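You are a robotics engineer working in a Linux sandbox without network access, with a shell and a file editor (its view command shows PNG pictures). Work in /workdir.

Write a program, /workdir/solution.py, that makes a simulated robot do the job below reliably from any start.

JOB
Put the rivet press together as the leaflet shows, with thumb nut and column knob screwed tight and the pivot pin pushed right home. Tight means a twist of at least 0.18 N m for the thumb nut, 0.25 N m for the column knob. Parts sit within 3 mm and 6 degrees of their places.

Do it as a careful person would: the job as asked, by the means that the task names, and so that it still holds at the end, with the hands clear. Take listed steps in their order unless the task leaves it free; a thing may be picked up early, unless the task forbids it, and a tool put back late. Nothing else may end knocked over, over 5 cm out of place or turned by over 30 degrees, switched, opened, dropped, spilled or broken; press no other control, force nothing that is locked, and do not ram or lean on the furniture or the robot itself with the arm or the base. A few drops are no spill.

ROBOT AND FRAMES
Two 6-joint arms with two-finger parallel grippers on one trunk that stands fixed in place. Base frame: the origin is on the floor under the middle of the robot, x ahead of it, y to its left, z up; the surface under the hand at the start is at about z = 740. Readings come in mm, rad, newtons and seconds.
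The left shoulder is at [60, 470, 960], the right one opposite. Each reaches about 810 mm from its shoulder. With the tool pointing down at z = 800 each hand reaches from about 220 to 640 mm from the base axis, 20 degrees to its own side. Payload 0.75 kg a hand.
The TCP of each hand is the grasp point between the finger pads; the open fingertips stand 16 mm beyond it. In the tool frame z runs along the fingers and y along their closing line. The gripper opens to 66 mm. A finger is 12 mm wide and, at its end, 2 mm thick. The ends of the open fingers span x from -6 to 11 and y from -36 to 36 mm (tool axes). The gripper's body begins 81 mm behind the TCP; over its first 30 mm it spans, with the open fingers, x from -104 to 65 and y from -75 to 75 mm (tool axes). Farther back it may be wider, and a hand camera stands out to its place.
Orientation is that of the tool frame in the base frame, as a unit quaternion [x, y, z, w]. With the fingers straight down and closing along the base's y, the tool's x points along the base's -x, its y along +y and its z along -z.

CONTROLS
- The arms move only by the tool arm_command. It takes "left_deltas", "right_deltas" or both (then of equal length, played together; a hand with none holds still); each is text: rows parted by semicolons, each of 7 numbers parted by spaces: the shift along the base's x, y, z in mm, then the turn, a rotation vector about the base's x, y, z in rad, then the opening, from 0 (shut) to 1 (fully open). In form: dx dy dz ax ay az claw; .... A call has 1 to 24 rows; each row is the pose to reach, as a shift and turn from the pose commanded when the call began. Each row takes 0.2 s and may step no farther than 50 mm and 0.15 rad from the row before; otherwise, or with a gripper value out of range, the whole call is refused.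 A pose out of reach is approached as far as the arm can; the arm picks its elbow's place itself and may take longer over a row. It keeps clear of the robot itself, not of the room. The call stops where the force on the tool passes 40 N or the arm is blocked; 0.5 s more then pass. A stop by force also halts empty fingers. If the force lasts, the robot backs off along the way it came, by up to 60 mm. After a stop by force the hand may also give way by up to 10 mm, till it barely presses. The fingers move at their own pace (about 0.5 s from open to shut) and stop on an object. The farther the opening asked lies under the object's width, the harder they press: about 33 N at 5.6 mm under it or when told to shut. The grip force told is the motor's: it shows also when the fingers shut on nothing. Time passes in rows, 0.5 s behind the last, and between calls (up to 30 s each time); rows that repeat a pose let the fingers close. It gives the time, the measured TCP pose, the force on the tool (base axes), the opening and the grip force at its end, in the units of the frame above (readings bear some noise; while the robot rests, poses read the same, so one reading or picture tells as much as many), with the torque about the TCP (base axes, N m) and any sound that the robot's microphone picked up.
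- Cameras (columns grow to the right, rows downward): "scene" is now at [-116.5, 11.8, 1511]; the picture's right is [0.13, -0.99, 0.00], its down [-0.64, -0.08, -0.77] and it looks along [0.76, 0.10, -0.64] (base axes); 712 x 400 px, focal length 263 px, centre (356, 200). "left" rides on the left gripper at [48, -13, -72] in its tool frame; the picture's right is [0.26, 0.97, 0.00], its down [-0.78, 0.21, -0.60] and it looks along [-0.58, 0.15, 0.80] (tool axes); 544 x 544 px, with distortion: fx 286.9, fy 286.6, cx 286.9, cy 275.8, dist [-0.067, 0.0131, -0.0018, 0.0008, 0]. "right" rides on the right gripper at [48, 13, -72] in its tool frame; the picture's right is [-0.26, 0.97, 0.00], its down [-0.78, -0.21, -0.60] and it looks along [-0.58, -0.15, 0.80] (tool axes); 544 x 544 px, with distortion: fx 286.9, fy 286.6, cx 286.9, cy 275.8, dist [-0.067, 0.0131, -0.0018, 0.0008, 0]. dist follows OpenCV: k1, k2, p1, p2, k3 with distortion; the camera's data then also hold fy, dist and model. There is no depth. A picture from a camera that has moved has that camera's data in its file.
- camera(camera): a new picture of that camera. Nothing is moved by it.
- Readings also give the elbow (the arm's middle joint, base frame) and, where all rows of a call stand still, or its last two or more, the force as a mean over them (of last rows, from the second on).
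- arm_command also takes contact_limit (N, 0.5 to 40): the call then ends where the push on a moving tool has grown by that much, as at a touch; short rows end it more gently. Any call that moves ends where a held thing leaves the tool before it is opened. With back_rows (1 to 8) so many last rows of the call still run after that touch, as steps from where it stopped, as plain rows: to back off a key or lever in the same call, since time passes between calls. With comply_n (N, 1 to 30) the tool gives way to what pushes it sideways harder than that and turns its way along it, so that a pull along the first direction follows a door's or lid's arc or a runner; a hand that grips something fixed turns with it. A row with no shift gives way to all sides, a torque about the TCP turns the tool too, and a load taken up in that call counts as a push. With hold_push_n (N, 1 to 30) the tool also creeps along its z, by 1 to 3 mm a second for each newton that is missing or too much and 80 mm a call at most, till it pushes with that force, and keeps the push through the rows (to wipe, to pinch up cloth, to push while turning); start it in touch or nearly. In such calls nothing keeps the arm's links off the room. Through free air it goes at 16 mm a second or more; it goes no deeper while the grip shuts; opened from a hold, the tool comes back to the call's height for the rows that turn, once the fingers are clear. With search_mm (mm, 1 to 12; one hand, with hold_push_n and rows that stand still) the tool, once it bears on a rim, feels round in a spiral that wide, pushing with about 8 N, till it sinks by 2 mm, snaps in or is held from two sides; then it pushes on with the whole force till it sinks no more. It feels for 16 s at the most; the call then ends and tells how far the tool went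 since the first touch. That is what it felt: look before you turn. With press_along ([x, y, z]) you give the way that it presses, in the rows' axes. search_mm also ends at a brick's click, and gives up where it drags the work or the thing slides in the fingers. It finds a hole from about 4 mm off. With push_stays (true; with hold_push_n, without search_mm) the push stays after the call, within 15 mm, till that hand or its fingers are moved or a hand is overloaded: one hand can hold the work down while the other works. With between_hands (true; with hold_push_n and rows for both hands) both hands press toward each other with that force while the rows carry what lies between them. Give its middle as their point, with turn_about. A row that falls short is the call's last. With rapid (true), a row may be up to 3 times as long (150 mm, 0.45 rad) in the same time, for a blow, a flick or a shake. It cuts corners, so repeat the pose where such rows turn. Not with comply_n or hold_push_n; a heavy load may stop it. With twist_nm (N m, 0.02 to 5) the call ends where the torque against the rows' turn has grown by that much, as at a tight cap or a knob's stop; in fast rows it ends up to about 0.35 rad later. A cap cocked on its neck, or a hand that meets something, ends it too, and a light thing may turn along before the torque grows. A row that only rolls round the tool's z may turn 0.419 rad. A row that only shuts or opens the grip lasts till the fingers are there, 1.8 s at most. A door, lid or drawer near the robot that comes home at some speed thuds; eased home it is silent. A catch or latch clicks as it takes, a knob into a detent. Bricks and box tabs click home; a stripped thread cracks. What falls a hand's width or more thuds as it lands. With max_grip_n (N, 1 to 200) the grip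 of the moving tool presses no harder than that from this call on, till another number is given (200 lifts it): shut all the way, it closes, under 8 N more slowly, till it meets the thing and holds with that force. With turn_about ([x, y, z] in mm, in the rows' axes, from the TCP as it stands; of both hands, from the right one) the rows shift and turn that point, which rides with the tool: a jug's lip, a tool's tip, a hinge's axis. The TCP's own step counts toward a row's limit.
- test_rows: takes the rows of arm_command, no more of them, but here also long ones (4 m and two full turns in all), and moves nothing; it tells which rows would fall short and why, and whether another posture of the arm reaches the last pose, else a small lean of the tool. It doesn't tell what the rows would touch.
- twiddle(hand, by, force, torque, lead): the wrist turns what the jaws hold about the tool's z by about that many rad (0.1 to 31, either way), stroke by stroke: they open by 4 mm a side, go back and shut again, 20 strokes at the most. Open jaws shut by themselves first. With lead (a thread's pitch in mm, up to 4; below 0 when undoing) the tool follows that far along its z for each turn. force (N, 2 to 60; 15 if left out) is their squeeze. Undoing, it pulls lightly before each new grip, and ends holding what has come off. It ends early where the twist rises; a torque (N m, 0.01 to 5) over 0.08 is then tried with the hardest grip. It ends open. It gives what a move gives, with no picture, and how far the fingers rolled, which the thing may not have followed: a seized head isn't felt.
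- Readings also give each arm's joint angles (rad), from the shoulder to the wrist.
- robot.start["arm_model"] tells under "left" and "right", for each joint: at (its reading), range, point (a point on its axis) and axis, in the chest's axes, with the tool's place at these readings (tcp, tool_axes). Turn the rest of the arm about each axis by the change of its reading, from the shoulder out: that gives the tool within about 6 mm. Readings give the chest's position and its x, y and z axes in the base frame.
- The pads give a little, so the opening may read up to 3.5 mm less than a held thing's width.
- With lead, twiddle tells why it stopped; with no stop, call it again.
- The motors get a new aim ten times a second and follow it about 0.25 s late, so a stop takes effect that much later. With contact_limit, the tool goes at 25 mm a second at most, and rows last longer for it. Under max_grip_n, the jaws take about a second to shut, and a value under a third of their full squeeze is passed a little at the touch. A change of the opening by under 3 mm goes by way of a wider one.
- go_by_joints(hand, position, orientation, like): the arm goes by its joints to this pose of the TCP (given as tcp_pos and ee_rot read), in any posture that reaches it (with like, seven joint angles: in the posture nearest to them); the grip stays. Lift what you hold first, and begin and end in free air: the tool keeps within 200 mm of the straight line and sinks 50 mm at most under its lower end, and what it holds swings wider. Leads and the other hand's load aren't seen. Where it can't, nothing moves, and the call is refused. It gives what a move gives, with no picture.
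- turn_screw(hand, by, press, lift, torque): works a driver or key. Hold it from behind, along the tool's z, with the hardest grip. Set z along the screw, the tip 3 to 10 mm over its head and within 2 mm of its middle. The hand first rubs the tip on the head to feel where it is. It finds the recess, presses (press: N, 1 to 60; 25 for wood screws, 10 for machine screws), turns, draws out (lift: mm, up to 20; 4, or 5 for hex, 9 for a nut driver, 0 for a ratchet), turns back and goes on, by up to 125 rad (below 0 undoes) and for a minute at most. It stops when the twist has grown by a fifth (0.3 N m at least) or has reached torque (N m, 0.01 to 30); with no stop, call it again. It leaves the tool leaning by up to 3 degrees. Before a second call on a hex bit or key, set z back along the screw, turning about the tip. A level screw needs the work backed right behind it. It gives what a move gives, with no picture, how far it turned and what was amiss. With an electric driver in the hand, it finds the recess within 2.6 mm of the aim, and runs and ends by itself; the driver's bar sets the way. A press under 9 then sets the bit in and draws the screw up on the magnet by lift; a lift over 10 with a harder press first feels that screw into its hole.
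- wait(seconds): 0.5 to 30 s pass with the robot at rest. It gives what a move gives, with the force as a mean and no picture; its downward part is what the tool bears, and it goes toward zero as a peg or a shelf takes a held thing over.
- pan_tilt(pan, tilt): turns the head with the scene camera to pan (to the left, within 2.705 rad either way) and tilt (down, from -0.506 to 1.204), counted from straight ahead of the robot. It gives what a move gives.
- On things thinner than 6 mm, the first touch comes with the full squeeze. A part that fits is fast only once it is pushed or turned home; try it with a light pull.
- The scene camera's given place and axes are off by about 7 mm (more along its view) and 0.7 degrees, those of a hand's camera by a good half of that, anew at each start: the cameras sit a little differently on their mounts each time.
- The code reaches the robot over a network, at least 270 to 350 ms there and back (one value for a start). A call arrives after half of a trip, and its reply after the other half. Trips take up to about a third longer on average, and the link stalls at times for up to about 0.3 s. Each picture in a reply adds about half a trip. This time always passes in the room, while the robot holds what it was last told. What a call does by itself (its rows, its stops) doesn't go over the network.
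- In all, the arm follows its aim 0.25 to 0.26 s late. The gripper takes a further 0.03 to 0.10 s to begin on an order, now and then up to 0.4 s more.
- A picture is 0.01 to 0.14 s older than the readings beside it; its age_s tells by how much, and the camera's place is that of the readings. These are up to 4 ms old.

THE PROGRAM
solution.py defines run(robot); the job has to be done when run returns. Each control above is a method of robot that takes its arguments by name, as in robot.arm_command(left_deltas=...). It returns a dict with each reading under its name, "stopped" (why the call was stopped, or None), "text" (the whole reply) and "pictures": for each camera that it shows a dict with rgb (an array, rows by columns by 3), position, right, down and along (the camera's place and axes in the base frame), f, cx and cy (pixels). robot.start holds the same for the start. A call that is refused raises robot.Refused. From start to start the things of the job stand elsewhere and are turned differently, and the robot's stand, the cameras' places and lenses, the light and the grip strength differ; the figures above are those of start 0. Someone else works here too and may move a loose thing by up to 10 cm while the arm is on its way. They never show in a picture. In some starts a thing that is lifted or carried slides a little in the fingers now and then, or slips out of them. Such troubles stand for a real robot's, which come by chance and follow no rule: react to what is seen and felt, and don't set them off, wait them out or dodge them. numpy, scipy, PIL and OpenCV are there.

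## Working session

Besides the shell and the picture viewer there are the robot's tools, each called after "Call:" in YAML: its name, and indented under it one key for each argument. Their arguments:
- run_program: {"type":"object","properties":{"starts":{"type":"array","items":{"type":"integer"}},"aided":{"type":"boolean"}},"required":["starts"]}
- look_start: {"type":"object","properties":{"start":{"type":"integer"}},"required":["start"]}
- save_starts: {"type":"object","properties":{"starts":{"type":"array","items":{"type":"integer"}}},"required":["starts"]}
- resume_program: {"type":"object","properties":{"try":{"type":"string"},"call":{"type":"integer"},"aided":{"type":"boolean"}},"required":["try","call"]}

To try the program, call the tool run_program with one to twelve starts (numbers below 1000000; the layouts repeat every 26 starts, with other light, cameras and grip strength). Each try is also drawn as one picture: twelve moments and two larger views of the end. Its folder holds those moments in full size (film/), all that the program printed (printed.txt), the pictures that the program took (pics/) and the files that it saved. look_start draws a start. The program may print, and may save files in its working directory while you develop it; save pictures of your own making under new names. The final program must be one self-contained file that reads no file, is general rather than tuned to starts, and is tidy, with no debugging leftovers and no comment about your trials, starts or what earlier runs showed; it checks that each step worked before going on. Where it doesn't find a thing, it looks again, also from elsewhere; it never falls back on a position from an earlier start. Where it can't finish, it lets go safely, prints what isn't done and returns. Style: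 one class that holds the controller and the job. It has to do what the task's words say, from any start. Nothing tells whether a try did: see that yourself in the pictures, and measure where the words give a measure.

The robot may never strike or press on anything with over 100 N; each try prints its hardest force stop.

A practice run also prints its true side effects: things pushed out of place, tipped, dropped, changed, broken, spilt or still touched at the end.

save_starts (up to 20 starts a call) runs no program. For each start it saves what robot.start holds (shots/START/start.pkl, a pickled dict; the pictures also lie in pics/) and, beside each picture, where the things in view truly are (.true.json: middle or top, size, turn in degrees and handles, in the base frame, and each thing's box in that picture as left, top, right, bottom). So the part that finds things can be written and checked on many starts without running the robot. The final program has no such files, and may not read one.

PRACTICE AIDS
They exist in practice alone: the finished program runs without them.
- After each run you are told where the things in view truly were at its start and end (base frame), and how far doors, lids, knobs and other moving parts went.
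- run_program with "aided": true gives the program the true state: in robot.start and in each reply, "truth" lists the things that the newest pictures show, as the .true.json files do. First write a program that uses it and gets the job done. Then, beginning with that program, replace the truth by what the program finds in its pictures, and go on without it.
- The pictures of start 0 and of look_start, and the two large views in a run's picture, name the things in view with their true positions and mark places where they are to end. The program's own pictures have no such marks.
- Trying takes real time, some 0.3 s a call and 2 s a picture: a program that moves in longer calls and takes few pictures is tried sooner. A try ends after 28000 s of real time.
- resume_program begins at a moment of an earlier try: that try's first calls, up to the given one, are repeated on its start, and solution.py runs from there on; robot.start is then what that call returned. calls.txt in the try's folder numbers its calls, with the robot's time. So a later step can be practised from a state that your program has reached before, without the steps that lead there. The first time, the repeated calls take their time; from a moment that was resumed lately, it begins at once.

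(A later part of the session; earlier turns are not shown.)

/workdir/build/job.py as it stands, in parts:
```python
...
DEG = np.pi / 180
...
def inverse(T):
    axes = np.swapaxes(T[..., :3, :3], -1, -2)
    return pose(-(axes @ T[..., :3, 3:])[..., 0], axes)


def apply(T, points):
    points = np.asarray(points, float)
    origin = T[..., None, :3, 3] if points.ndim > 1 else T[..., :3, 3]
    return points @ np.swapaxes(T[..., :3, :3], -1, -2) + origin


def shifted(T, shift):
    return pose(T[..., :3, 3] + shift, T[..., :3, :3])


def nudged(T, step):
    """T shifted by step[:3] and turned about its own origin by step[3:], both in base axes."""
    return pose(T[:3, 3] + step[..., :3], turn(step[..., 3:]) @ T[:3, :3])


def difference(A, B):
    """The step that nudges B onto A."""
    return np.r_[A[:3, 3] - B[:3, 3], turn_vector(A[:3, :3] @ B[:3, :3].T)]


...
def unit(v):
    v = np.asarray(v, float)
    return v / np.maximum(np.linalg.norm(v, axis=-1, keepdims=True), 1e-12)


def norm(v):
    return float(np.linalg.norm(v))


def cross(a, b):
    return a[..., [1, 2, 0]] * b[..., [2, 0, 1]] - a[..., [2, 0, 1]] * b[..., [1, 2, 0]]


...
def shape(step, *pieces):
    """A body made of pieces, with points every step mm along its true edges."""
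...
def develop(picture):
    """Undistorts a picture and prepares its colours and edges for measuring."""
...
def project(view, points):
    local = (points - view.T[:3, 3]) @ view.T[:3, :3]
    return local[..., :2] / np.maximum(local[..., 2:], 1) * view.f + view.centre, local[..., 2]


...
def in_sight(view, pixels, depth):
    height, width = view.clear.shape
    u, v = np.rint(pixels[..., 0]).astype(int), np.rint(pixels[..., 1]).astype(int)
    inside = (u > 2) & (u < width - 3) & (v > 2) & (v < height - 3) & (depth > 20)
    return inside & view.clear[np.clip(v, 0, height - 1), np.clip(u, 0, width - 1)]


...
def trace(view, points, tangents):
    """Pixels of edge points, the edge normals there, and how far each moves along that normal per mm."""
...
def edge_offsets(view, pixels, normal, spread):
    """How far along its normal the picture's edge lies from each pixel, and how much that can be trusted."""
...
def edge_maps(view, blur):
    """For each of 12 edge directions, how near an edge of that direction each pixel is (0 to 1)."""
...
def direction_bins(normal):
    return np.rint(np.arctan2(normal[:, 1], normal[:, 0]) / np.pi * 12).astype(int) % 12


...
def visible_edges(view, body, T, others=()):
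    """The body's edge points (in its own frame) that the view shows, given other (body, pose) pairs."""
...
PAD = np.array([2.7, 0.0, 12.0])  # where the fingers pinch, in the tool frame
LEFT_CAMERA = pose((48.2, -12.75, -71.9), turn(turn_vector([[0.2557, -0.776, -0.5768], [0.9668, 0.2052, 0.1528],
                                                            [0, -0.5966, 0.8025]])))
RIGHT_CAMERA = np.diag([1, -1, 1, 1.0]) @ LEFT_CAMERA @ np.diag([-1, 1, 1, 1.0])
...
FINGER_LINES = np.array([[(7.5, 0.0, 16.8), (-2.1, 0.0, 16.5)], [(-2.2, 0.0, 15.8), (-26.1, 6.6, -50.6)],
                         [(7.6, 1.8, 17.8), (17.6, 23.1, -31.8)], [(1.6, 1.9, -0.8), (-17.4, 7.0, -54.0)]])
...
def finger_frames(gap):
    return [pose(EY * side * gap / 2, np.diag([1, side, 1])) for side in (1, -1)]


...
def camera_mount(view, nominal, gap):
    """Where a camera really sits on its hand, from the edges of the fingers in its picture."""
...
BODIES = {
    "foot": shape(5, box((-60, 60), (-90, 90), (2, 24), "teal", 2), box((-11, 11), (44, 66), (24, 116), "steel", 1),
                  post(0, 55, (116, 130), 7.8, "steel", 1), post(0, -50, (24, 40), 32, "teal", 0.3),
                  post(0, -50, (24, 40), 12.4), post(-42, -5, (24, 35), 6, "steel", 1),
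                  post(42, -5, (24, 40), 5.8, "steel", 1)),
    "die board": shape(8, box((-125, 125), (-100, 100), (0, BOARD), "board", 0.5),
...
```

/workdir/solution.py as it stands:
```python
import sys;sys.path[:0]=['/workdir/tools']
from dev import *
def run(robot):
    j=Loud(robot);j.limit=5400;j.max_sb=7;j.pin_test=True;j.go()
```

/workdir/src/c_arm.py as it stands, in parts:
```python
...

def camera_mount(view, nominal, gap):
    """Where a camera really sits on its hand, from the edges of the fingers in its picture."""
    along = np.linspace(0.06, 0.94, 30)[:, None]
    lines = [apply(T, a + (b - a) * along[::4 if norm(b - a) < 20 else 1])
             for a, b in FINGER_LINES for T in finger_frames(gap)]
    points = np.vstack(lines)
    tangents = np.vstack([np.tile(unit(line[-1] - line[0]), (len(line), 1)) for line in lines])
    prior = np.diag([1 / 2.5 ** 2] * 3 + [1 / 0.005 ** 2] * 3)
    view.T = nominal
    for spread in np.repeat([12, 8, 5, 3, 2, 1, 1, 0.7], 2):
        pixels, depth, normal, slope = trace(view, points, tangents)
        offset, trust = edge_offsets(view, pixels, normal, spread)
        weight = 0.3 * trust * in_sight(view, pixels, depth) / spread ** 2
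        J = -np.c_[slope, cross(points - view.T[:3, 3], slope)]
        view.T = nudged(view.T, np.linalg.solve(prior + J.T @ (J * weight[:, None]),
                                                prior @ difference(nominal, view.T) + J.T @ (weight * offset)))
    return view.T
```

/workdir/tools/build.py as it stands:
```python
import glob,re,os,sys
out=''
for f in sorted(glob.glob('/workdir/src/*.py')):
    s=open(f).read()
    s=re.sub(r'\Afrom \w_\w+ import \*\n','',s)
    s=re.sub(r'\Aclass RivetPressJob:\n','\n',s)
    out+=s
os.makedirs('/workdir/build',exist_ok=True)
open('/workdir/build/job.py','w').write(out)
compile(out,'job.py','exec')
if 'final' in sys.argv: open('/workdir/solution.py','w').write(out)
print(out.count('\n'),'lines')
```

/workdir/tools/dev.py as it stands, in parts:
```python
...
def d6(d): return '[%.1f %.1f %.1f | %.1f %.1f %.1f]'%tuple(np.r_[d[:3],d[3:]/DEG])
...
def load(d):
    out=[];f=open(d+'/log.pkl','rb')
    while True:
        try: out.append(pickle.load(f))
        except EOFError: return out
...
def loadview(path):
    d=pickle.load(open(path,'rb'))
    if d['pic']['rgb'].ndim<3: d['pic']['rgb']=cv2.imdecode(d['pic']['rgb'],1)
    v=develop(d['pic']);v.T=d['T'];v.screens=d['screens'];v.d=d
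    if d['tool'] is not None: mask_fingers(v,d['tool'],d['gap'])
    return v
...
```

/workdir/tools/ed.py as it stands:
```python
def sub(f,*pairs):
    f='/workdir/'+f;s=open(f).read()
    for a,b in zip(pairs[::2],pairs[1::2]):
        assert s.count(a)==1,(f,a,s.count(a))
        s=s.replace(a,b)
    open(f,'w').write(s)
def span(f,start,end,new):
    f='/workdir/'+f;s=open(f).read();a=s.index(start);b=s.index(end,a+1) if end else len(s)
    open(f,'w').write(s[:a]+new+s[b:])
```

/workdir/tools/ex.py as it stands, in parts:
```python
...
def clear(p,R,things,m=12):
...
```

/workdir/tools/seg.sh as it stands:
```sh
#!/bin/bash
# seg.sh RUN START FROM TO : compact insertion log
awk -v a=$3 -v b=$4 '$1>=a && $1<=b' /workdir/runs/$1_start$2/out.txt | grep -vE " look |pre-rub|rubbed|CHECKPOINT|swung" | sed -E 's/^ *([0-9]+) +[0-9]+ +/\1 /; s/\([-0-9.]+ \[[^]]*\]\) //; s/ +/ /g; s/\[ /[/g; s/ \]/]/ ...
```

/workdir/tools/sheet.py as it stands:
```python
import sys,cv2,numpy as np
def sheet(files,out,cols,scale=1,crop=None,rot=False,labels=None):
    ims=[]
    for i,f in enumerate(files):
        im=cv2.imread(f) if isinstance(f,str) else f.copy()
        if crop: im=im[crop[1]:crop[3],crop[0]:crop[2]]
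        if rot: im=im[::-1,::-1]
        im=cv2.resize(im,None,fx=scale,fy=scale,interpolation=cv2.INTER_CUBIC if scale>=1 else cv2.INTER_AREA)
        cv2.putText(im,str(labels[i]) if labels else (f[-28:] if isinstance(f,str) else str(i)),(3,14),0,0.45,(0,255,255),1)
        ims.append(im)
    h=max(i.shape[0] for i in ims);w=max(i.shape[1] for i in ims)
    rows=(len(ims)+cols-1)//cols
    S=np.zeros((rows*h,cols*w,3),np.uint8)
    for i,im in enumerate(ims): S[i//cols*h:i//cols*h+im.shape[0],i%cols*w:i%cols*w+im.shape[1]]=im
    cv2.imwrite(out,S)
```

```bash
cd /workdir && for s in 52 53 54 56 58 59 60 61; do echo "== $s"; n=$(grep -E "PLAN pin" runs/045_start$s/out.txt | head -1 | awk '{print $1}'); bash tools/seg.sh 045 $s $n 3000 110 | awk '/enter True/{f=1} f' | grep -vE "PINTEST|END|take over" | head -7 ; done; cat runs/045_start*/sounds.txt 2>/dev/null | cut -c1-200 | head
```

```text
== 52
999 enter True
1007 true (891.0, 90) h 0.9 miss [0.2 -0. 0.2] turn [-0.1 -0.1 -0.5] F [-1.9 -4.3 1.] gap 16.9
1007 feed True
1010 true (890.0, 90) h 4.4 miss [1.5 -0.4 -0.5] turn [-0.1 -0.3 -1.9] F [2.7 5.9 1.2] gap 16.9
1013 true (891.0, 90) h 0.2 miss [1. -0.3 -0.2] turn [-0.5 -0.2 -0.2] F [-3. -6. 0.6] gap 16.9
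1016 true (891.0, 90) h 0.2 miss [0.4 -0.1 -0.2] turn [-0.5 -0.3 0.5] F [-1.5 -4.6 0.9] gap 16.9
1019 true (891.0, 90) h -0.0 miss [0.9 -0.3 -0.5] turn [-0.2 -0.4 -0.2] F [-0.4 -6.2 0.3] gap 16.9
== 53
775 enter True
778 true (884.0, 86) h 36.3 miss [3.7 -1.6 -5.4] turn [-2.9 1.5 -2.9] F [-5.8 -14.7 3.1] gap 16.2
788 true (890.0, 89) h 1.7 miss [-0.7 0.3 0.9] turn [0.6 -0. 0.4] F [-1.6 -5.6 2.5] gap 16.2
792 true (890.0, 89) h 0.9 miss [-0.9 0.4 0.7] turn [0.7 0.1 0.6] F [-0.5 -5.8 1.2] gap 16.2
792 feed True
795 true (890.0, 89) h 3.7 miss [-0.8 0.4 0.6] turn [0.4 -0.2 0.3] F [0.9 6.6 -0.5] gap 16.2
798 true (890.0, 89) h 2.3 miss [-0.8 0.3 0.8] turn [0.3 -0.1 0.3] F [-2.2 -5.2 0.7] gap 16.2
== 54
604 enter True
611 true (890.0, 90) h 0.1 miss [-0. -0. -0.6] turn [-0.7 -0.4 0.7] F [-1.5 -8.3 2.2] gap 16.2
611 feed True
614 true (890.0, 89) h 2.7 miss [0.7 0.2 -1.2] turn [-1.6 -0.6 0.4] F [1.6 2.6 -1.5] gap 16.2
617 true (891.0, 90) h 0.8 miss [0.1 0. -0.7] turn [-1.2 -0.5 0.7] F [1.7 -4.5 0.8] gap 16.2
620 true (890.0, 91) h 1.0 miss [0.4 0.1 -1.1] turn [-0.8 -0.6 0.5] F [3. -10.1 1.9] gap 16.2
623 true (890.0, 92) h 1.2 miss [0.4 0.1 -1.] turn [-0.6 -0.6 0.4] F [3.7 -11.3 1.8] gap 16.2
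== 56
710 enter True
717 true (890.0, 89) h 0.3 miss [0.5 -0.3 0.4] turn [0. 0.6 -0.1] F [-7.3 -15.6 0.6] gap 16.4
717 feed True
720 true (890.0, 89) h 0.8 miss [1.2 -0.6 -0.7] turn [-0.2 1.8 -1.] F [0.6 5.4 0.7] gap 16.4
723 true (891.0, 90) h 0.3 miss [0.8 -0.4 0.2] turn [0.1 0.3 0.4] F [-7.1 -14.5 1.7] gap 16.4
726 true (891.0, 90) h 0.3 miss [0.8 -0.4 0.2] turn [0.4 0.4 0.2] F [-4.4 -11.1 0.5] gap 16.4
729 true (890.0, 90) h 0.4 miss [1. -0.4 -0.2] turn [0. 0.5 0.] F [-6.3 -13.6 1.4] gap 16.4
== 58
862 enter True
869 true (892.0, 90) h 0.2 miss [0.7 -0.2 0.3] turn [0.2 -0.5 -0.1] F [-5.6 -12.9 0.7] gap 16.3
869 feed True
872 true (891.0, 90) h 3.6 miss [1.6 -0.4 -0.9] turn [-0.5 -0.4 -1.6] F [2.7 4.1 0.4] gap 16.3
875 true (891.0, 90) h 0.3 miss [0.6 -0.1 0.2] turn [0.4 -0.2 0.6] F [-4.9 -11.1 0.2] gap 16.5
878 true (891.0, 90) h 0.3 miss [0.7 -0.2 0.1] turn [0.3 -0.5 0.2] F [1.2 -5.6 -0.2] gap 16.5
881 true (892.0, 90) h 0.3 miss [0.5 -0.1 0.7] turn [0.2 -0.9 0.5] F [-5.2 -14.1 -4.5] gap 16.5
== 59
758 enter True
765 true (890.0, 91) h 0.2 miss [1.4 0.2 -0.6] turn [-0.4 -0.4 -0.8] F [-2.5 -7.3 2.9] gap 16.2
765 feed True
768 true (889.0, 91) h 2.7 miss [2.1 0.4 -0.8] turn [-0.6 -0.4 -2.] F [3.4 3.3 -0.7] gap 16.2
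771 true (889.0, 91) h 0.2 miss [1.5 0.3 -0.3] turn [0.2 -0.3 -1.3] F [-3.4 -6.6 2.8] gap 16.2
774 true (889.0, 91) h -0.6 miss [1.3 0.2 -0.3] turn [0.4 0.2 -1.2] F [-2.3 -9.9 1.2] gap 16.2
777 true (889.0, 91) h -0.9 miss [1.4 0.2 0.1] turn [1.1 -0.2 -1.7] F [-0.4 -11.3 1.1] gap 16.4
== 60
836 enter True
844 true (890.0, 90) h 0.3 miss [1.6 0.2 -0.6] turn [-0.4 -0.2 -0.4] F [-2.5 -9.9 1.7] gap 16.6
844 feed True
847 true (890.0, 90) h 3.4 miss [1.9 0.2 -1.] turn [-1.1 -0.1 -0.7] F [2.2 3. -2.6] gap 16.6
850 true (890.0, 91) h 0.6 miss [1.6 0.2 -0.8] turn [-0.5 -0.2 -0.5] F [-0.7 -7. 1.1] gap 16.6
853 true (890.0, 91) h 0.9 miss [1.5 0.1 -0.8] turn [-0.5 -0.1 -0.3] F [0.6 -10. 1.8] gap 16.6
856 true (890.0, 91) h 1.1 miss [1.2 0.1 -1.] turn [-0.6 -0.2 -0.2] F [2.4 -12.4 2.1] gap 16.6
== 61
1203 enter True
1211 true (890.0, 90) h 0.7 miss [0.6 -0.3 1.3] turn [1. 0.2 0.2] F [-2.8 -8.6 0.1] gap 16.5
1211 feed True
1214 true (890.0, 89) h 1.6 miss [0.5 -0.3 1.5] turn [1.5 0.2 0.2] F [1.7 5. -1.] gap 16.5
1217 true (889.0, 88) h 1.5 miss [0.8 -0.4 0.6] turn [-0.4 0.8 -0.5] F [-2.9 -8.1 -0.6] gap 16.5
1220 true (890.0, 89) h 2.0 miss [0.9 -0.5 0.2] turn [-0.6 1. -0.9] F [-5.1 -10.4 2.3] gap 16.5
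1223 true (890.0, 89) h 1.9 miss [0.9 -0.5 -0.5] turn [-1.1 1.2 -1.] F [-7.7 -12.6 2.7] gap 16.6
```

```bash
cd /workdir && cat > /tmp/q6.py <<'E'
import sys;sys.path[:0]=["/workdir/tools"]
from dev import *
# last review of each feed attempt
name=sys.argv[1]
for run in sorted(glob.glob('runs/045_*')):
    lines=open(run+'/out.txt').read().split('\n');cur=None;last=None;cnt=0
    for l in lines:
        w=l.split()
        if len(w)>3 and w[2]=='PICK': cur=w[3];cnt=0
        if ' true ' in l and ' miss ' in l: last=l
        if len(w)>3 and w[2]=='feed' and cur==name and cnt<3:
            cnt+=1
            n=int(last.split()[0])-1
            d=pickle.load(open(run+'/views/%04d.pkl'%n,'rb'));T=d['tool'];P=d['things'][name];M=inverse(P)@T
            z=M[:3,2];x=M[:3,0]
            print(run[-2:],n,w[3],'padz %.1f'%apply(M,PAD)[2],'tilt %.0f'%(np.arctan2(-x[2],-z[2])/DEG),'roll %.0f'%(np.arcsin(M[2,1])/DEG),re.search(r'true.*?h [-0-9.]+',last).group(0),re.search(r'F \[.*?\]',last).group(0))
E
python3 /tmp/q6.py die; echo; python3 /tmp/q6.py pin
```

```text
52 244 False padz 19.5 tilt 67 roll 1 true (768.0, 1) h 1.9 F [-2.3  2.5  6.1]
52 272 False padz 19.4 tilt 67 roll 1 true (768.0, 0) h 1.8 F [-3.6  4.9  7.6]
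52 301 False padz 19.4 tilt 68 roll 1 true (768.0, 0) h 2.0 F [-1.4  1.   8.6]
52 460 True padz 21.0 tilt 58 roll 2 true (766.0, 2) h 0.6 F [-3.5  1.3  1.8]
53 181 True padz 23.4 tilt -0 roll 0 true (766.0, 1) h -0.2 F [-0.3  0.6  8.4]
54 120 True padz 22.4 tilt 29 roll -0 true (766.0, 0) h -0.3 F [-0.8 -0.3  8.3]
55 242 True padz 21.0 tilt 27 roll -0 true (767.0, 1) h 1.0 F [-2.5  7.1  5.8]
56 155 True padz 21.0 tilt -6 roll -3 true (766.0, 0) h 0.4 F [-0.4 -0.7  6.4]
57 169 False padz 15.1 tilt 23 roll 1 true (773.0, 1) h 6.4 F [-4.4 10.9 26.6]
57 197 False padz 15.2 tilt 31 roll 1 true (773.0, 2) h 6.7 F [-6.5 13.2 24.2]
57 226 False padz 15.0 tilt 39 roll 2 true (774.0, 1) h 7.5 F [-6.8 10.9 20.3]
57 440 True padz 22.8 tilt -32 roll 2 true (767.0, 5) h 0.9 F [-2.3  3.7  7.5]
58 164 True padz 21.3 tilt 9 roll -1 true (766.0, 1) h 0.8 F [ 0.4 -1.3  9.4]
59 191 True padz 22.0 tilt -4 roll -1 true (766.0, 3) h 0.1 F [-3.  -3.   2.7]
60 181 False padz 20.1 tilt 31 roll 0 true (769.0, 0) h 2.4 F [ 1.2 -4.   6.3]
60 209 False padz 20.1 tilt 27 roll 1 true (769.0, 0) h 2.1 F [-1.6  4.2  0.6]
60 236 False padz 20.1 tilt 27 roll 0 true (769.0, 0) h 2.1 F [ 2.7 -7.7  3.9]
60 388 True padz 21.0 tilt 29 roll -0 true (768.0, 0) h 1.5 F [-2.2  5.1 15.1]
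61 281 True padz 21.2 tilt 8 roll -1 true (766.0, 1) h 0.1 F [ 1.1 -0.3  6.3]
62 146 True padz 21.9 tilt -40 roll 0 true (767.0, 2) h 0.7 F [-3.6  1.7  4.5]

52 1006 True padz 46.2 tilt -42 roll -0 true (891.0, 90) h 0.9 F [-1.9 -4.3  1. ]
53 791 True padz 46.4 tilt -45 roll 0 true (890.0, 89) h 0.9 F [-0.5 -5.8  1.2]
54 610 True padz 47.9 tilt -39 roll 0 true (890.0, 90) h 0.1 F [-1.5 -8.3  2.2]
55 978 False padz 45.1 tilt -42 roll 1 true (890.0, 90) h 5.8 F [  2.2 -12.8  -0.2]
55 1012 False padz 46.0 tilt -51 roll 1 true (890.0, 90) h 5.0 F [  0.8 -13.2   0.3]
55 1043 False padz 45.8 tilt -54 roll 0 true (890.0, 90) h 5.0 F [ -1.1 -12.5   2.2]
55 1248 False padz 43.6 tilt -59 roll 0 true (890.0, 90) h 7.2 F [ -2.1 -12.3   4.8]
55 1279 False padz 43.2 tilt -64 roll 0 true (891.0, 90) h 7.2 F [ -3.5 -11.    0.9]
55 1310 False padz 43.0 tilt -66 roll 1 true (889.0, 91) h 7.2 F [-1.9 -9.6  5.3]
56 716 True padz 47.1 tilt -37 roll 1 true (890.0, 89) h 0.3 F [ -7.3 -15.6   0.6]
58 868 True padz 47.4 tilt -42 roll 1 true (892.0, 90) h 0.2 F [ -5.6 -12.9   0.7]
59 764 True padz 47.7 tilt -44 roll 3 true (890.0, 91) h 0.2 F [-2.5 -7.3  2.9]
60 843 True padz 47.4 tilt -40 roll 3 true (890.0, 90) h 0.3 F [-2.5 -9.9  1.7]
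61 1210 True padz 45.8 tilt -41 roll 2 true (890.0, 90) h 0.7 F [-2.8 -8.6  0.1]
```

```bash
cd /workdir && cat > /tmp/q7.py <<'E'
import sys;sys.path[:0]=["/workdir/tools"]
from dev import *
ims=[];labs=[]
for run,n in (('045_start55',957),('045_start55',971),('045_start55',1249),('045_start54',611)):
    v=loadview(f'runs/{run}/views/{n:04d}.pkl');d=pickle.load(open(f'runs/{run}/views/{n-1:04d}.pkl','rb'))
    th=v.d['things'];sc=5
    im=cv2.resize((255*(v.rgb[:,:,::-1]/255.)**.6).astype(np.uint8),None,fx=sc,fy=sc,interpolation=cv2.INTER_CUBIC)
    for s,T in v.screens[:6:3]:
        for u in project(v,apply(T,s.corners))[0]: cv2.circle(im,tuple(np.int32((u+.5)*sc)),3,(0,0,255),-1)
    for k in('pin','head'):
        e=visible_edges(v,BODIES[k],th[k],[]);uv,z=project(v,apply(th[k],e.points))
        for u in uv: cv2.circle(im,tuple(np.int32((u+.5)*sc)),1,(0,255,0),-1)
    u=np.int32(project(v,apply(th['pin'],(0,0,42)))[0]*sc);H=250
    ims.append(im[u[1]-H:u[1]+H,u[0]-H:u[0]+H][::-1,::-1].copy());labs.append(run+' %d'%n)
sheet(ims,'/workdir/v/p55.png',2,labels=labs)
E
python3 /tmp/q7.py
```

```text
(no output)
```

View /workdir/v/p55.png

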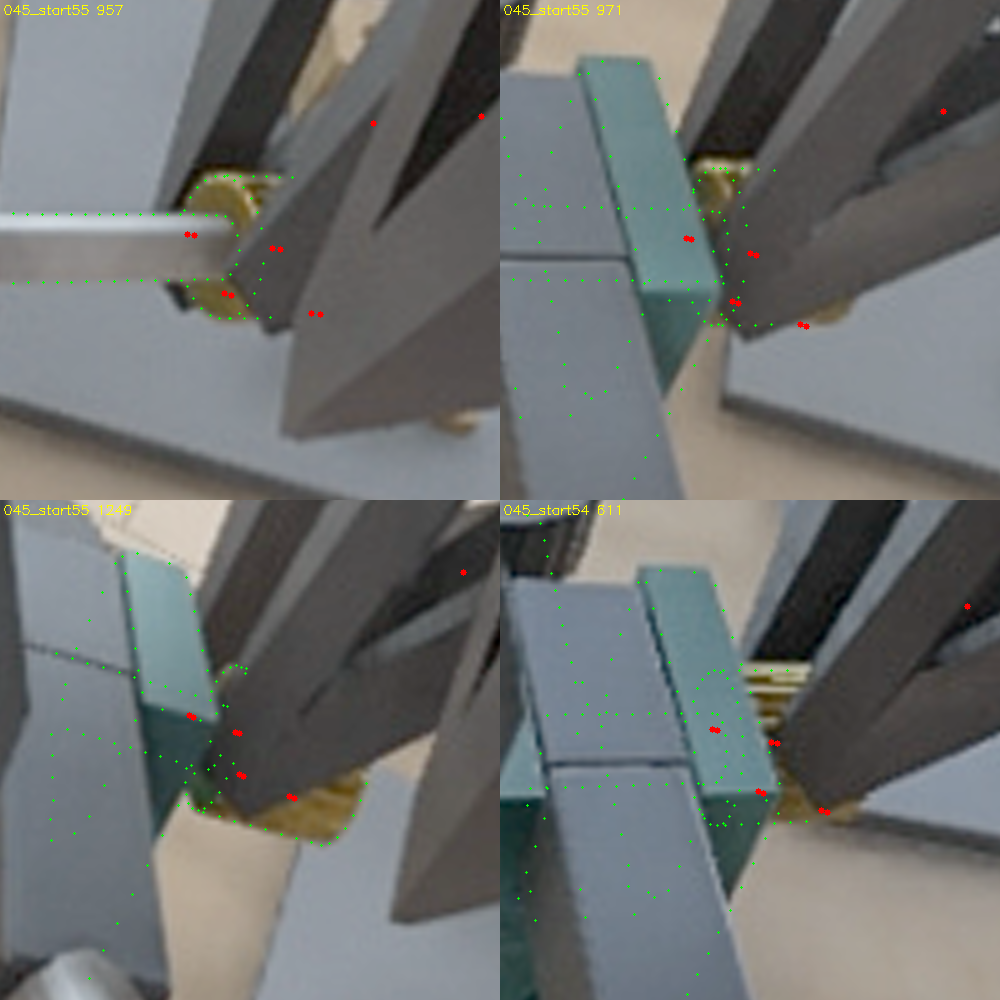

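```bash
cd /workdir && ls runs/045_start55/pics | head -5; ls shots | tr '\n' ' '; cat > /tmp/q8.py <<'E'
import sys;sys.path[:0]=["/workdir/tools"]
from dev import *
for run in sorted(glob.glob('runs/045_*')):
    f=sorted(glob.glob(run+'/cp_survey*.pkl'))[0];j=pickle.load(open(f,'rb'));out=[]
    for h,nom in zip(j['hands'],(LEFT_CAMERA,RIGHT_CAMERA)):
        out.append(d6(difference(h.mount,nom)))
        # recalibrate from later views
        vs=[p for p in sorted(glob.glob(run+'/views/*.pkl'))[:16]]
        ms=[]
        for p in vs:
            d=pickle.load(open(p,'rb'))
            if d['hand']==h.name and len(ms)<5:
                d['pic']['rgb']=cv2.imdecode(d['pic']['rgb'],1)
                ms.append(difference(camera_mount(develop(d['pic']),nom,d['gap']),h.mount)[:3])
        out.append('later %s sd %s'%(np.median(ms,0),np.std(ms,0)))
    print(run[-2:],*out)
E
python3 /tmp/q8.py
```

```text
000_left.json
000_left.png
000_right.json
000_right.png
000_scene.json
0 1 10 11 12 13 14 15 16 17 18 19 2 20 21 22 23 24 25 3 4 5 6 7 8 9 52 [-2.0 -2.4 -3.9 | -0.1 0.1 -1.1] later [-1.7  4.3  6.7] sd [0.  0.  0.1] [1.5 3.5 -2.7 | -0.1 -0.2 0.1] later [ 0.  -0.  -0.1] sd [0.  0.  0.1]
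53 [2.6 1.7 0.6 | -0.3 0.1 -0.1] later [ 0.   0.  -0.1] sd [0.  0.  0.1] [-2.8 -3.3 -0.1 | -0.1 0.3 0.2] later [ 0.1 -0.1 -0. ] sd [0.  0.1 0. ]
54 [-2.9 1.0 -0.6 | -0.1 -0.0 0.2] later [ 0.   0.  -0.1] sd [0.  0.  0.1] [-0.5 -3.0 -1.3 | 0.1 0.1 0.1] later [ 0.  -0.  -0.1] sd [0. 0. 0.]
55 [3.7 -2.6 -6.7 | 0.2 0.3 -0.1] later [ 0.   0.  -0.1] sd [0. 0. 0.] [5.9 -0.2 1.2 | 0.3 0.1 -0.2] later [ 2.4  2.9 -5.2] sd [0. 0. 0.]
56 [-1.5 -0.5 -1.8 | -0.2 0.1 -1.1] later [-0.1  0.1 -0. ] sd [1.  2.1 3.5] [-6.9 -0.3 7.3 | -0.4 0.1 0.1] later [  4.5  -1.9 -10.9] sd [1.4 0.5 3. ]
57 [1.5 3.6 -2.0 | 0.2 0.1 -0.4] later [ 0. -0.  0.] sd [0. 0. 0.] [2.5 -3.7 -3.0 | 0.4 0.2 0.3] later [ 0.  -0.  -0.1] sd [0. 0. 0.]
58 [0.3 0.5 3.8 | -0.2 -0.1 0.2] later [ 0.  0. -0.] sd [0.  0.  0.1] [-2.0 1.1 -0.2 | -0.0 0.4 0.1] later [ 0.1 -0.1 -0.1] sd [0.  0.1 0.1]
59 [1.9 0.8 -9.3 | -0.3 -0.1 0.2] later [ 0.  0. -0.] sd [0.  0.  0.1] [-3.8 -1.6 1.5 | -0.4 -0.4 0.4] later [ 0.  -0.1 -0.2] sd [0.  0.1 0.1]
60 [2.8 1.1 -4.7 | -0.4 0.3 -0.0] later [ 0.  0. -0.] sd [0. 0. 0.] [-2.5 1.4 3.9 | 0.0 0.1 -0.1] later [ 0. -0. -0.] sd [0. 0. 0.]
61 [-1.5 -1.8 -1.7 | -0.2 0.0 -1.2] later [-1.7  4.1  6.9] sd [0.  0.  0.1] [0.2 0.5 3.8 | 0.0 0.1 0.0] later [ 0. -0.  0.] sd [0. 0. 0.]
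62 [-4.2 -5.3 -3.0 | -0.1 -0.1 0.0] later [  4.8   1.8 -11.6] sd [1.  1.2 3.5] [0.3 -2.0 -5.7 | 0.2 -0.1 0.1] later [ 0. -0. -0.] sd [0. 0. 0.]
63 [-3.7 -3.3 0.8 | -0.2 0.0 -1.1] later [-1.6  4.2  6.4] sd [1.7 1.1 4.1] [2.6 0.6 -9.6 | -0.1 -0.3 -0.0] later [ 0.  0. -0.] sd [0. 0. 0.]
```

```bash
cd /workdir; sed -n 1,201p src/b_see.py | grep -n -A32 "^def edge_offsets" | head -60; grep -A22 "^def develop" src/b_see.py; cat > /tmp/q9.py <<'E'
import sys;sys.path[:0]=["/workdir/tools"]
from dev import *
def startpic(run,h):
    d=json.load(open(f'{run}/pics/000_{h}.json'));d['rgb']=cv2.imread(f'{run}/pics/000_{h}.png')[:,:,::-1].copy();return d
def draw(v,T,gap,sc=2):
    im=cv2.resize((255*(v.rgb[:,:,::-1]/255.)**.6).astype(np.uint8),None,fx=sc,fy=sc,interpolation=cv2.INTER_CUBIC);v.T=T
    for a,b in FINGER_LINES:
        for F in finger_frames(gap):
            for u in project(v,apply(F,np.linspace(a,b,25)))[0]: cv2.circle(im,tuple(np.int32((u+.5)*sc)),1,(0,0,255),-1)
    return im
if __name__=='__main__':
    ims=[];labs=[]
    for s,h in((52,'left'),(55,'right'),(62,'left'),(54,'right')):
        d=startpic('runs/045_start%d'%s,h);v=develop(d);T=camera_mount(v,LEFT_CAMERA if h=='left' else RIGHT_CAMERA,66)
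        ims.append(draw(v,T,66,1.4)[330:]);labs.append('%d %s'%(s,h))
    print(d.keys())
    sheet(ims,'/workdir/v/m.png',2,labels=labs)
E
python3 /tmp/q9.py
```

```text
60:def edge_offsets(view, pixels, normal, spread):
61-    """How far along its normal the picture's edge lies from each pixel, and how much that can be trusted."""
62-    reach = np.ceil(2.5 * spread + 1)
63-    s = np.arange(-reach, reach + 0.1, 0.5 if spread < 2 else 1.0)
64-    side = np.stack([normal[:, 1], -normal[:, 0]], 1)[:, None]
65-    line = pixels[:, None] + s[None, :, None] * normal[:, None]
66-    tensor = (sample(view.tensor, line + side) + sample(view.tensor, line) + sample(view.tensor, line - side)) / 3
67-    g = crosswise(tensor, normal[:, :1], normal[:, 1:])
68-    before, here, after = g[:, :-2], g[:, 1:-1], g[:, 2:]
69-    peak = (here >= before) & (here > after)
70-    where = s[1:-1] + (s[1] - s[0]) * 0.5 * (after - before) / np.maximum(2 * here - before - after, 1e-6) * peak
71-    weight = peak * here ** 2 / (here ** 2 + 36) * np.exp(-0.5 * (where / spread) ** 2)
72-    total = weight.sum(1)
73-    return (weight * where).sum(1) / np.maximum(total, 1e-9), np.minimum(total, 1)
74-
75-
76-def edge_maps(view, blur):
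77-    """For each of 12 edge directions, how near an edge of that direction each pixel is (0 to 1)."""
78-    if blur not in view.maps:
79-        maps = []
80-        size = 2 * int(blur) + 1
81-        for a in np.arange(12) * np.pi / 12:
82-            g = crosswise(view.tensor, np.float32(np.cos(a)), np.float32(np.sin(a))) ** 2
83-            g = g / (g + 36) * view.clear
84-            if size > 1:
85-                g = cv2.dilate(g, cv2.getStructuringElement(cv2.MORPH_ELLIPSE, (size, size)))
86-            maps.append((255 * cv2.GaussianBlur(g, (0, 0), 0.5 + 0.5 * blur)).astype(np.uint8))
87-        view.maps[blur] = np.array(maps)
88-    return view.maps[blur]
89-
90-
91-def direction_bins(normal):
92-    return np.rint(np.arctan2(normal[:, 1], normal[:, 0]) / np.pi * 12).astype(int) % 12
def develop(picture):
    """Undistorts a picture and prepares its colours and edges for measuring."""
    K = np.array([[picture["f"], 0, picture["cx"]], [0, picture.get("fy", picture["f"]), picture["cy"]], [0, 0, 1.0]])
    rgb = np.ascontiguousarray(picture["rgb"])
    if "dist" in picture:
        maps = cv2.initUndistortRectifyMap(K, np.array(picture["dist"], float), None, K, rgb.shape[1::-1],
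                                           cv2.CV_32FC1)
        rgb = cv2.remap(rgb, *maps, cv2.INTER_CUBIC, borderMode=cv2.BORDER_REPLICATE)
    smooth = cv2.GaussianBlur(rgb.astype(np.float32), (0, 0), 0.7)
    light = cv2.GaussianBlur(smooth.mean(2), (0, 0), 5.0)[..., None] + 40
    gx, gy = (cv2.Scharr(smooth, -1, *order, scale=1 / 32) / np.sqrt(light * 140) * 140 for order in ((1, 0), (0, 1)))
    tensor = np.dstack([(gx * gx).sum(2), (gx * gy).sum(2), (gy * gy).sum(2)])
    return Record(rgb=rgb, tensor=tensor, f=np.diag(K)[:2].copy(), centre=K[:2, 2].copy(),
                  clear=np.ones(rgb.shape[:2], bool), maps={}, screens=[])


def project(view, points):
    local = (points - view.T[:3, 3]) @ view.T[:3, :3]
    return local[..., :2] / np.maximum(local[..., 2:], 1) * view.f + view.centre, local[..., 2]


def rays_of(view, pixels):
    flat = (np.asarray(pixels, float) - view.centre) / view.f
dict_keys(['position', 'right', 'down', 'along', 'f', 'cx', 'cy', 'fy', 'dist', 'model', 'age_s', 'rgb'])
```

View /workdir/v/m.png

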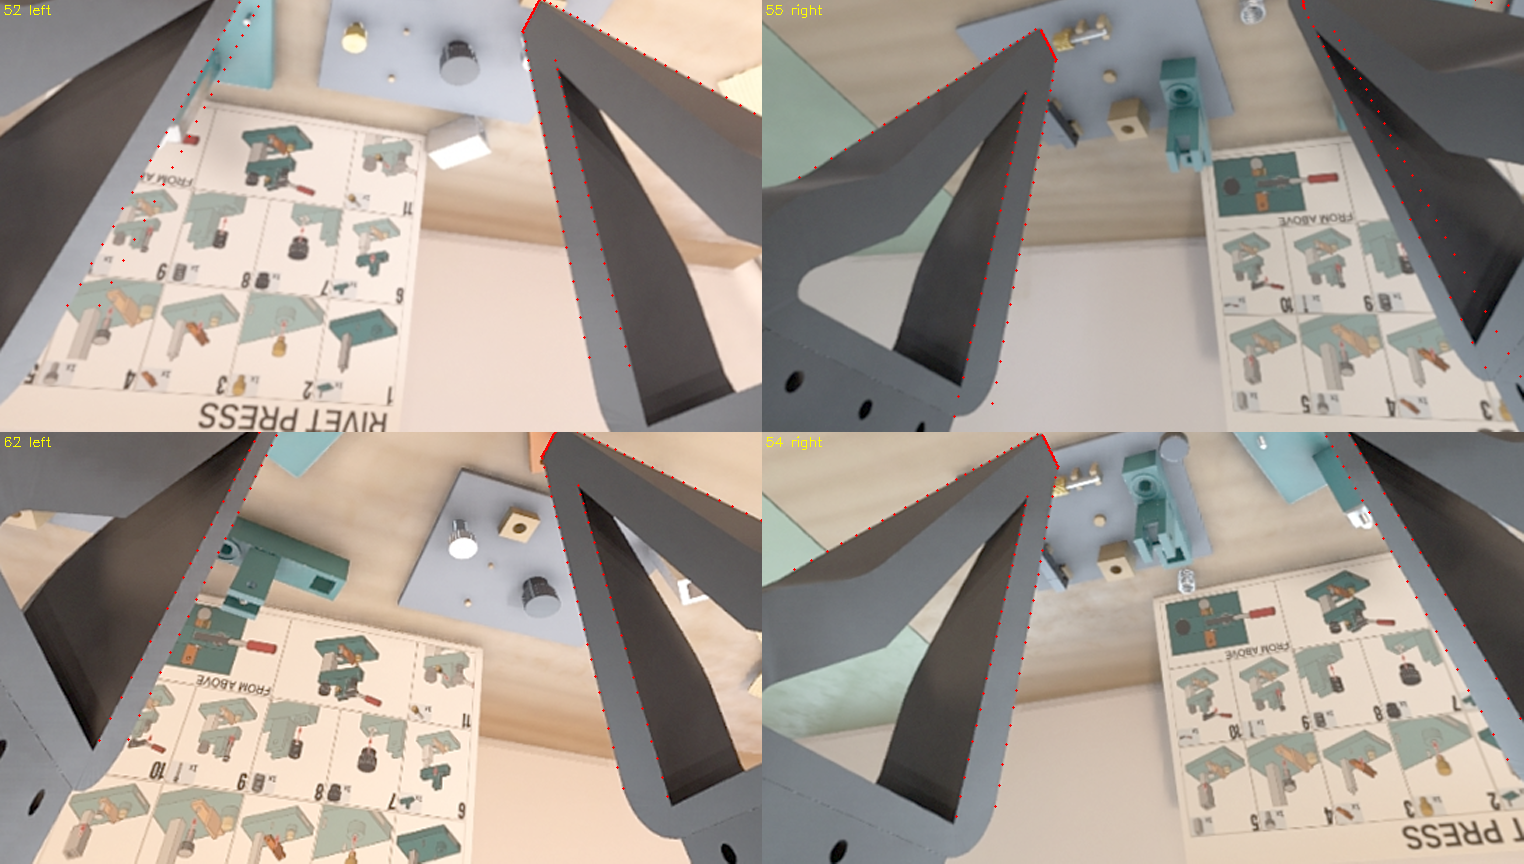

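```bash
cd /workdir && python3 - <<'E'
import sys;sys.path[:0]=['/workdir/tools']
from ed import *
span('src/c_arm.py','def camera_mount(','    return view.T','''def camera_mount(view, nominal, gap):
    """Where a camera really sits on its hand, from the edges of the fingers in its picture.

    These edges run side by side, so the fit is begun at the best of many places all around the nominal one.
    """
    along = np.linspace(0.06, 0.94, 30)[:, None]
    lines = [apply(T, a + (b - a) * along[::4 if norm(b - a) < 20 else 1])
             for a, b in FINGER_LINES for T in finger_frames(gap)]
    points = np.vstack(lines)
    tangents = np.vstack([np.tile(unit(line[-1] - line[0]), (len(line), 1)) for line in lines])
    prior = np.diag([1 / 3.5 ** 2] * 3 + [1 / 0.005 ** 2] * 3)

    def nearness(T, blur):
        view.T = T
        pixels, depth, normal, _ = trace(view, points, tangents)
        column, row = np.rint(pixels).astype(int).clip(0, np.subtract(view.clear.shape[::-1], 1)).T
        near = edge_maps(view, blur)[direction_bins(normal), row, column]
        return np.where(in_sight(view, pixels, depth), near, 130).mean()

    def refined(T):
        view.T = T
        for spread in np.repeat([4, 2.5, 1.5, 1, 0.7], 2):
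            pixels, depth, normal, slope = trace(view, points, tangents)
            offset, trust = edge_offsets(view, pixels, normal, spread)
            weight = 0.3 * trust * in_sight(view, pixels, depth) / spread ** 2
            J = -np.c_[slope, cross(points - view.T[:3, 3], slope)]
            view.T = nudged(view.T, np.linalg.solve(prior + J.T @ (J * weight[:, None]),
                                                    prior @ difference(nominal, view.T) + J.T @ (weight * offset)))
        return view.T

    shifts = np.mgrid[-10:11:2, -10:11:2, -16:17:2].reshape(3, -1).T @ nominal[:3, :3].T
    starts = sorted(shifted(nominal, shifts), key=lambda T: -nearness(T, 4))[:30]
    return max(map(refined, starts), key=lambda T: nearness(T, 0))''')
E
cat tools/ed.py; tail -5 src/c_arm.py; python3 tools/build.py; cat > /tmp/q10.py <<'E'
import sys;sys.path[:0]=["/workdir/tools","/tmp"]
from dev import *
from q9 import startpic
seen=set();D=[]
for run in sorted(glob.glob('runs/04[235]_*')):
    s=run.split('start')[1]
    if s in seen: continue
    seen.add(s);out=[]
    for h,nom in(('left',LEFT_CAMERA),('right',RIGHT_CAMERA)):
        t=time.time();T=camera_mount(develop(startpic(run,h)),nom,66);t=time.time()-t
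        D.append(nom[:3,:3].T@difference(T,nom)[:3])
        ms=[]
        for p in sorted(glob.glob(run+'/views/*.pkl'))[:16:3]:
            d=pickle.load(open(p,'rb'))
            if d['hand']==h:
                if d['pic']['rgb'].ndim<3: d['pic']['rgb']=cv2.imdecode(d['pic']['rgb'],1)
                ms.append(norm(difference(camera_mount(develop(d['pic']),nom,d['gap']),T)[:3]))
        out.append('%s %s'%(d6(difference(T,nom)),np.array(ms)))
    print(s,*out,'%.1fs'%t,flush=True)
print(np.mean(D,0),np.std(D,0),np.abs(D).max(0))
E
python3 /tmp/q10.py
```

```text
def sub(f,*pairs):
    f='/workdir/'+f;s=open(f).read()
    for a,b in zip(pairs[::2],pairs[1::2]):
        assert s.count(a)==1,(f,a,s.count(a))
        s=s.replace(a,b)
    open(f,'w').write(s)
def span(f,start,end,new):
    f='/workdir/'+f;s=open(f).read();a=s.index(start);b=s.index(end,a+1) if end else len(s)
    open(f,'w').write(s[:a]+new+s[b:])
        return view.T

    shifts = np.mgrid[-10:11:2, -10:11:2, -16:17:2].reshape(3, -1).T @ nominal[:3, :3].T
    starts = sorted(shifted(nominal, shifts), key=lambda T: -nearness(T, 4))[:30]
    return max(map(refined, starts), key=lambda T: nearness(T, 0))    return view.TTraceback (most recent call last):
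  File "/workdir/tools/build.py", line 10, in <module>
    compile(out,'job.py','exec')
    ~~~~~~~^^^^^^^^^^^^^^^^^^^^^
  File "job.py", line 636
    return max(map(refined, starts), key=lambda T: nearness(T, 0))    return view.T
                                                                      ^^^^^^
SyntaxError: invalid syntax
Traceback (most recent call last):
  File "/tmp/q10.py", line 2, in <module>
    from dev import *
  File "/workdir/tools/dev.py", line 4, in <module>
    from job import *
  File "/workdir/build/job.py", line 636
    return max(map(refined, starts), key=lambda T: nearness(T, 0))    return view.T
                                                                      ^^^^^^
SyntaxError: invalid syntax
```

```bash
cd /workdir && python3 - <<'E'
import sys;sys.path[:0]=['/workdir/tools']
from ed import *
sub('src/c_arm.py','nearness(T, 0))    return view.T','nearness(T, 0))')
E
python3 tools/build.py; timeout 570 python3 /tmp/q10.py
```

```text
2256 lines
26 [-2.2 4.7 -1.1 | -0.2 -0.2 0.3] [] [0.8 1.9 0.1 | -0.1 -0.2 0.0] [] 0.5s
27 [0.4 0.0 -0.9 | 0.1 0.2 0.0] [] [-3.3 2.3 1.7 | -0.3 -0.2 -0.1] [] 0.5s
28 [0.6 -3.8 1.2 | -0.1 -0.3 -0.0] [] [0.9 0.2 -0.7 | 0.1 -0.0 0.0] [] 0.5s
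29 [2.5 -1.3 -3.7 | 0.1 -0.2 -0.2] [] [-1.4 -0.3 -2.5 | -0.3 0.1 -0.2] [] 0.5s
30 [-5.7 2.9 0.1 | 0.0 -0.1 -0.4] [] [4.5 2.8 -8.0 | -0.1 0.1 -0.2] [] 0.5s
31 [-4.4 -0.1 -1.6 | 0.2 0.0 -0.0] [] [-2.0 -2.0 3.5 | 0.4 0.0 0.3] [] 0.5s
32 [-1.2 3.8 3.4 | -0.4 -0.2 -0.2] [] [-0.5 -0.6 -4.9 | 0.2 -0.1 -0.0] [] 0.5s
33 [-4.0 -0.2 2.4 | -0.4 0.3 -0.2] [] [1.0 -1.0 3.6 | -0.2 0.1 -0.0] [] 0.5s
34 [3.5 0.3 2.9 | 0.2 -0.1 -0.0] [] [-2.4 -1.0 2.4 | -0.3 -0.0 0.4] [] 0.5s
35 [1.7 -4.3 -4.7 | -0.3 0.2 -0.6] [] [2.0 0.7 0.4 | -0.3 0.1 -0.0] [] 0.5s
36 [3.4 3.5 -5.0 | 0.1 0.2 -0.3] [] [-1.6 -5.3 3.4 | 0.3 -0.4 -0.3] [] 0.5s
37 [4.8 0.2 -3.6 | -0.1 0.0 0.4] [] [0.8 0.3 4.9 | -0.3 0.0 -0.2] [] 0.5s
38 [-2.5 -1.0 1.1 | -0.1 0.2 -0.3] [] [-1.6 -4.0 2.6 | 0.2 -0.2 0.2] [] 0.5s
39 [-3.5 -0.8 -4.3 | -0.0 0.0 -0.1] [] [0.9 -1.4 1.6 | 0.3 0.1 -0.2] [] 0.5s
40 [6.2 -0.9 -2.4 | -0.3 0.1 -0.1] [] [-4.8 2.2 3.0 | -0.1 0.1 0.0] [] 0.5s
41 [2.0 1.6 -5.7 | -0.1 0.6 0.5] [] [2.2 -4.4 0.3 | 0.2 0.4 0.1] [] 0.5s
42 [1.6 4.6 5.6 | -0.2 0.2 -0.3] [] [2.9 1.8 -1.2 | -0.2 0.5 0.0] [] 0.5s
43 [1.0 -4.6 -3.7 | -0.2 -0.1 0.0] [] [-1.5 0.7 -0.4 | -0.2 0.1 0.2] [] 0.5s
44 [6.4 -0.9 -1.1 | -0.1 0.3 -0.1] [] [-2.5 2.3 4.3 | -0.5 0.0 0.2] [] 0.5s
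45 [-4.0 0.6 -3.4 | 0.2 -0.3 -0.2] [] [-6.5 4.5 2.5 | -0.6 0.2 -0.1] [] 0.5s
46 [-0.1 0.1 0.2 | -0.3 0.2 -0.0] [] [3.0 -0.2 -4.8 | -0.1 -0.2 -0.4] [] 0.5s
48 [3.0 3.2 0.2 | -0.1 0.4 -0.3] [] [-0.0 -0.6 0.1 | -0.2 0.1 0.0] [] 0.5s
49 [-2.2 -2.8 1.9 | -0.1 -0.3 0.3] [] [7.0 3.5 2.4 | 0.1 0.2 -0.1] [] 0.5s
50 [2.2 2.0 -9.9 | 0.0 0.4 0.0] [] [-1.9 5.9 4.7 | -0.2 -0.2 0.1] [] 0.5s
52 [-3.8 1.8 3.1 | -0.0 0.1 -0.1] [0.1 0.3 0.2] [1.3 3.4 -2.3 | -0.1 -0.2 0.1] [0.5 0.6 0.6] 0.5s
53 [2.5 1.7 0.8 | -0.2 0.1 -0.1] [0.1 0.3 0.3] [-2.7 -3.3 -0.2 | -0.1 0.3 0.2] [0.2 0.2 0.1] 0.5s
54 [-2.9 1.0 -0.7 | -0.1 -0.0 0.2] [0.2 0.1 0.1] [-0.5 -3.0 -1.3 | 0.1 0.1 0.0] [0.  0.1 0.1] 0.5s
55 [3.5 -2.5 -6.3 | 0.2 0.3 -0.0] [0.5 0.6 0.5] [8.3 2.7 -4.1 | 0.3 0.2 0.0] [0.  0.1 0.1] 0.5s
56 [-3.5 3.8 5.3 | -0.2 0.2 0.0] [0.1 0.1 0.1] [-6.9 -0.2 7.3 | -0.4 0.1 0.1] [0.  0.1 0.1] 0.5s
57 [1.6 3.6 -2.2 | 0.2 0.1 -0.4] [0.2 0.1 0.2] [2.6 -3.7 -3.2 | 0.4 0.2 0.3] [0.1 0.1 0.1] 0.5s
58 [0.4 0.4 3.6 | -0.2 -0.1 0.2] [0.2 0.1 0.1] [-2.0 1.1 -0.1 | -0.0 0.4 0.1] [0.2 0.4 0.3] 0.5s
59 [2.0 0.8 -9.6 | -0.3 -0.1 0.2] [0.4 0.3 0.3] [-3.7 -1.6 1.4 | -0.4 -0.4 0.4] [0.1 0.2 0.2] 0.5s
60 [3.0 1.1 -5.2 | -0.3 0.3 -0.0] [0.5 0.5 0.5] [-2.4 1.4 3.7 | 0.0 0.1 -0.1] [0.3 0.3 0.2] 0.5s
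61 [-3.2 2.2 5.1 | -0.3 -0.1 -0.2] [0.3 0.2 0.2] [0.1 0.4 4.0 | 0.0 0.1 0.0] [0.3 0.4 0.4] 0.5s
62 [-4.2 -5.4 -3.0 | -0.1 -0.1 0.0] [0.  0.1 0.1] [0.3 -2.0 -5.6 | 0.2 -0.1 0.1] [0.2 0.2 0.2] 0.5s
63 [-5.3 0.8 7.2 | -0.2 0.0 -0.1] [0.1 0.1 0.1] [2.7 0.6 -9.8 | -0.1 -0.3 -0.0] [0.1 0.1 0.1] 0.5s
[ 0.3  0.3 -0.2] [2.5 2.5 4.4] [6.2 7.6 9.9]
```

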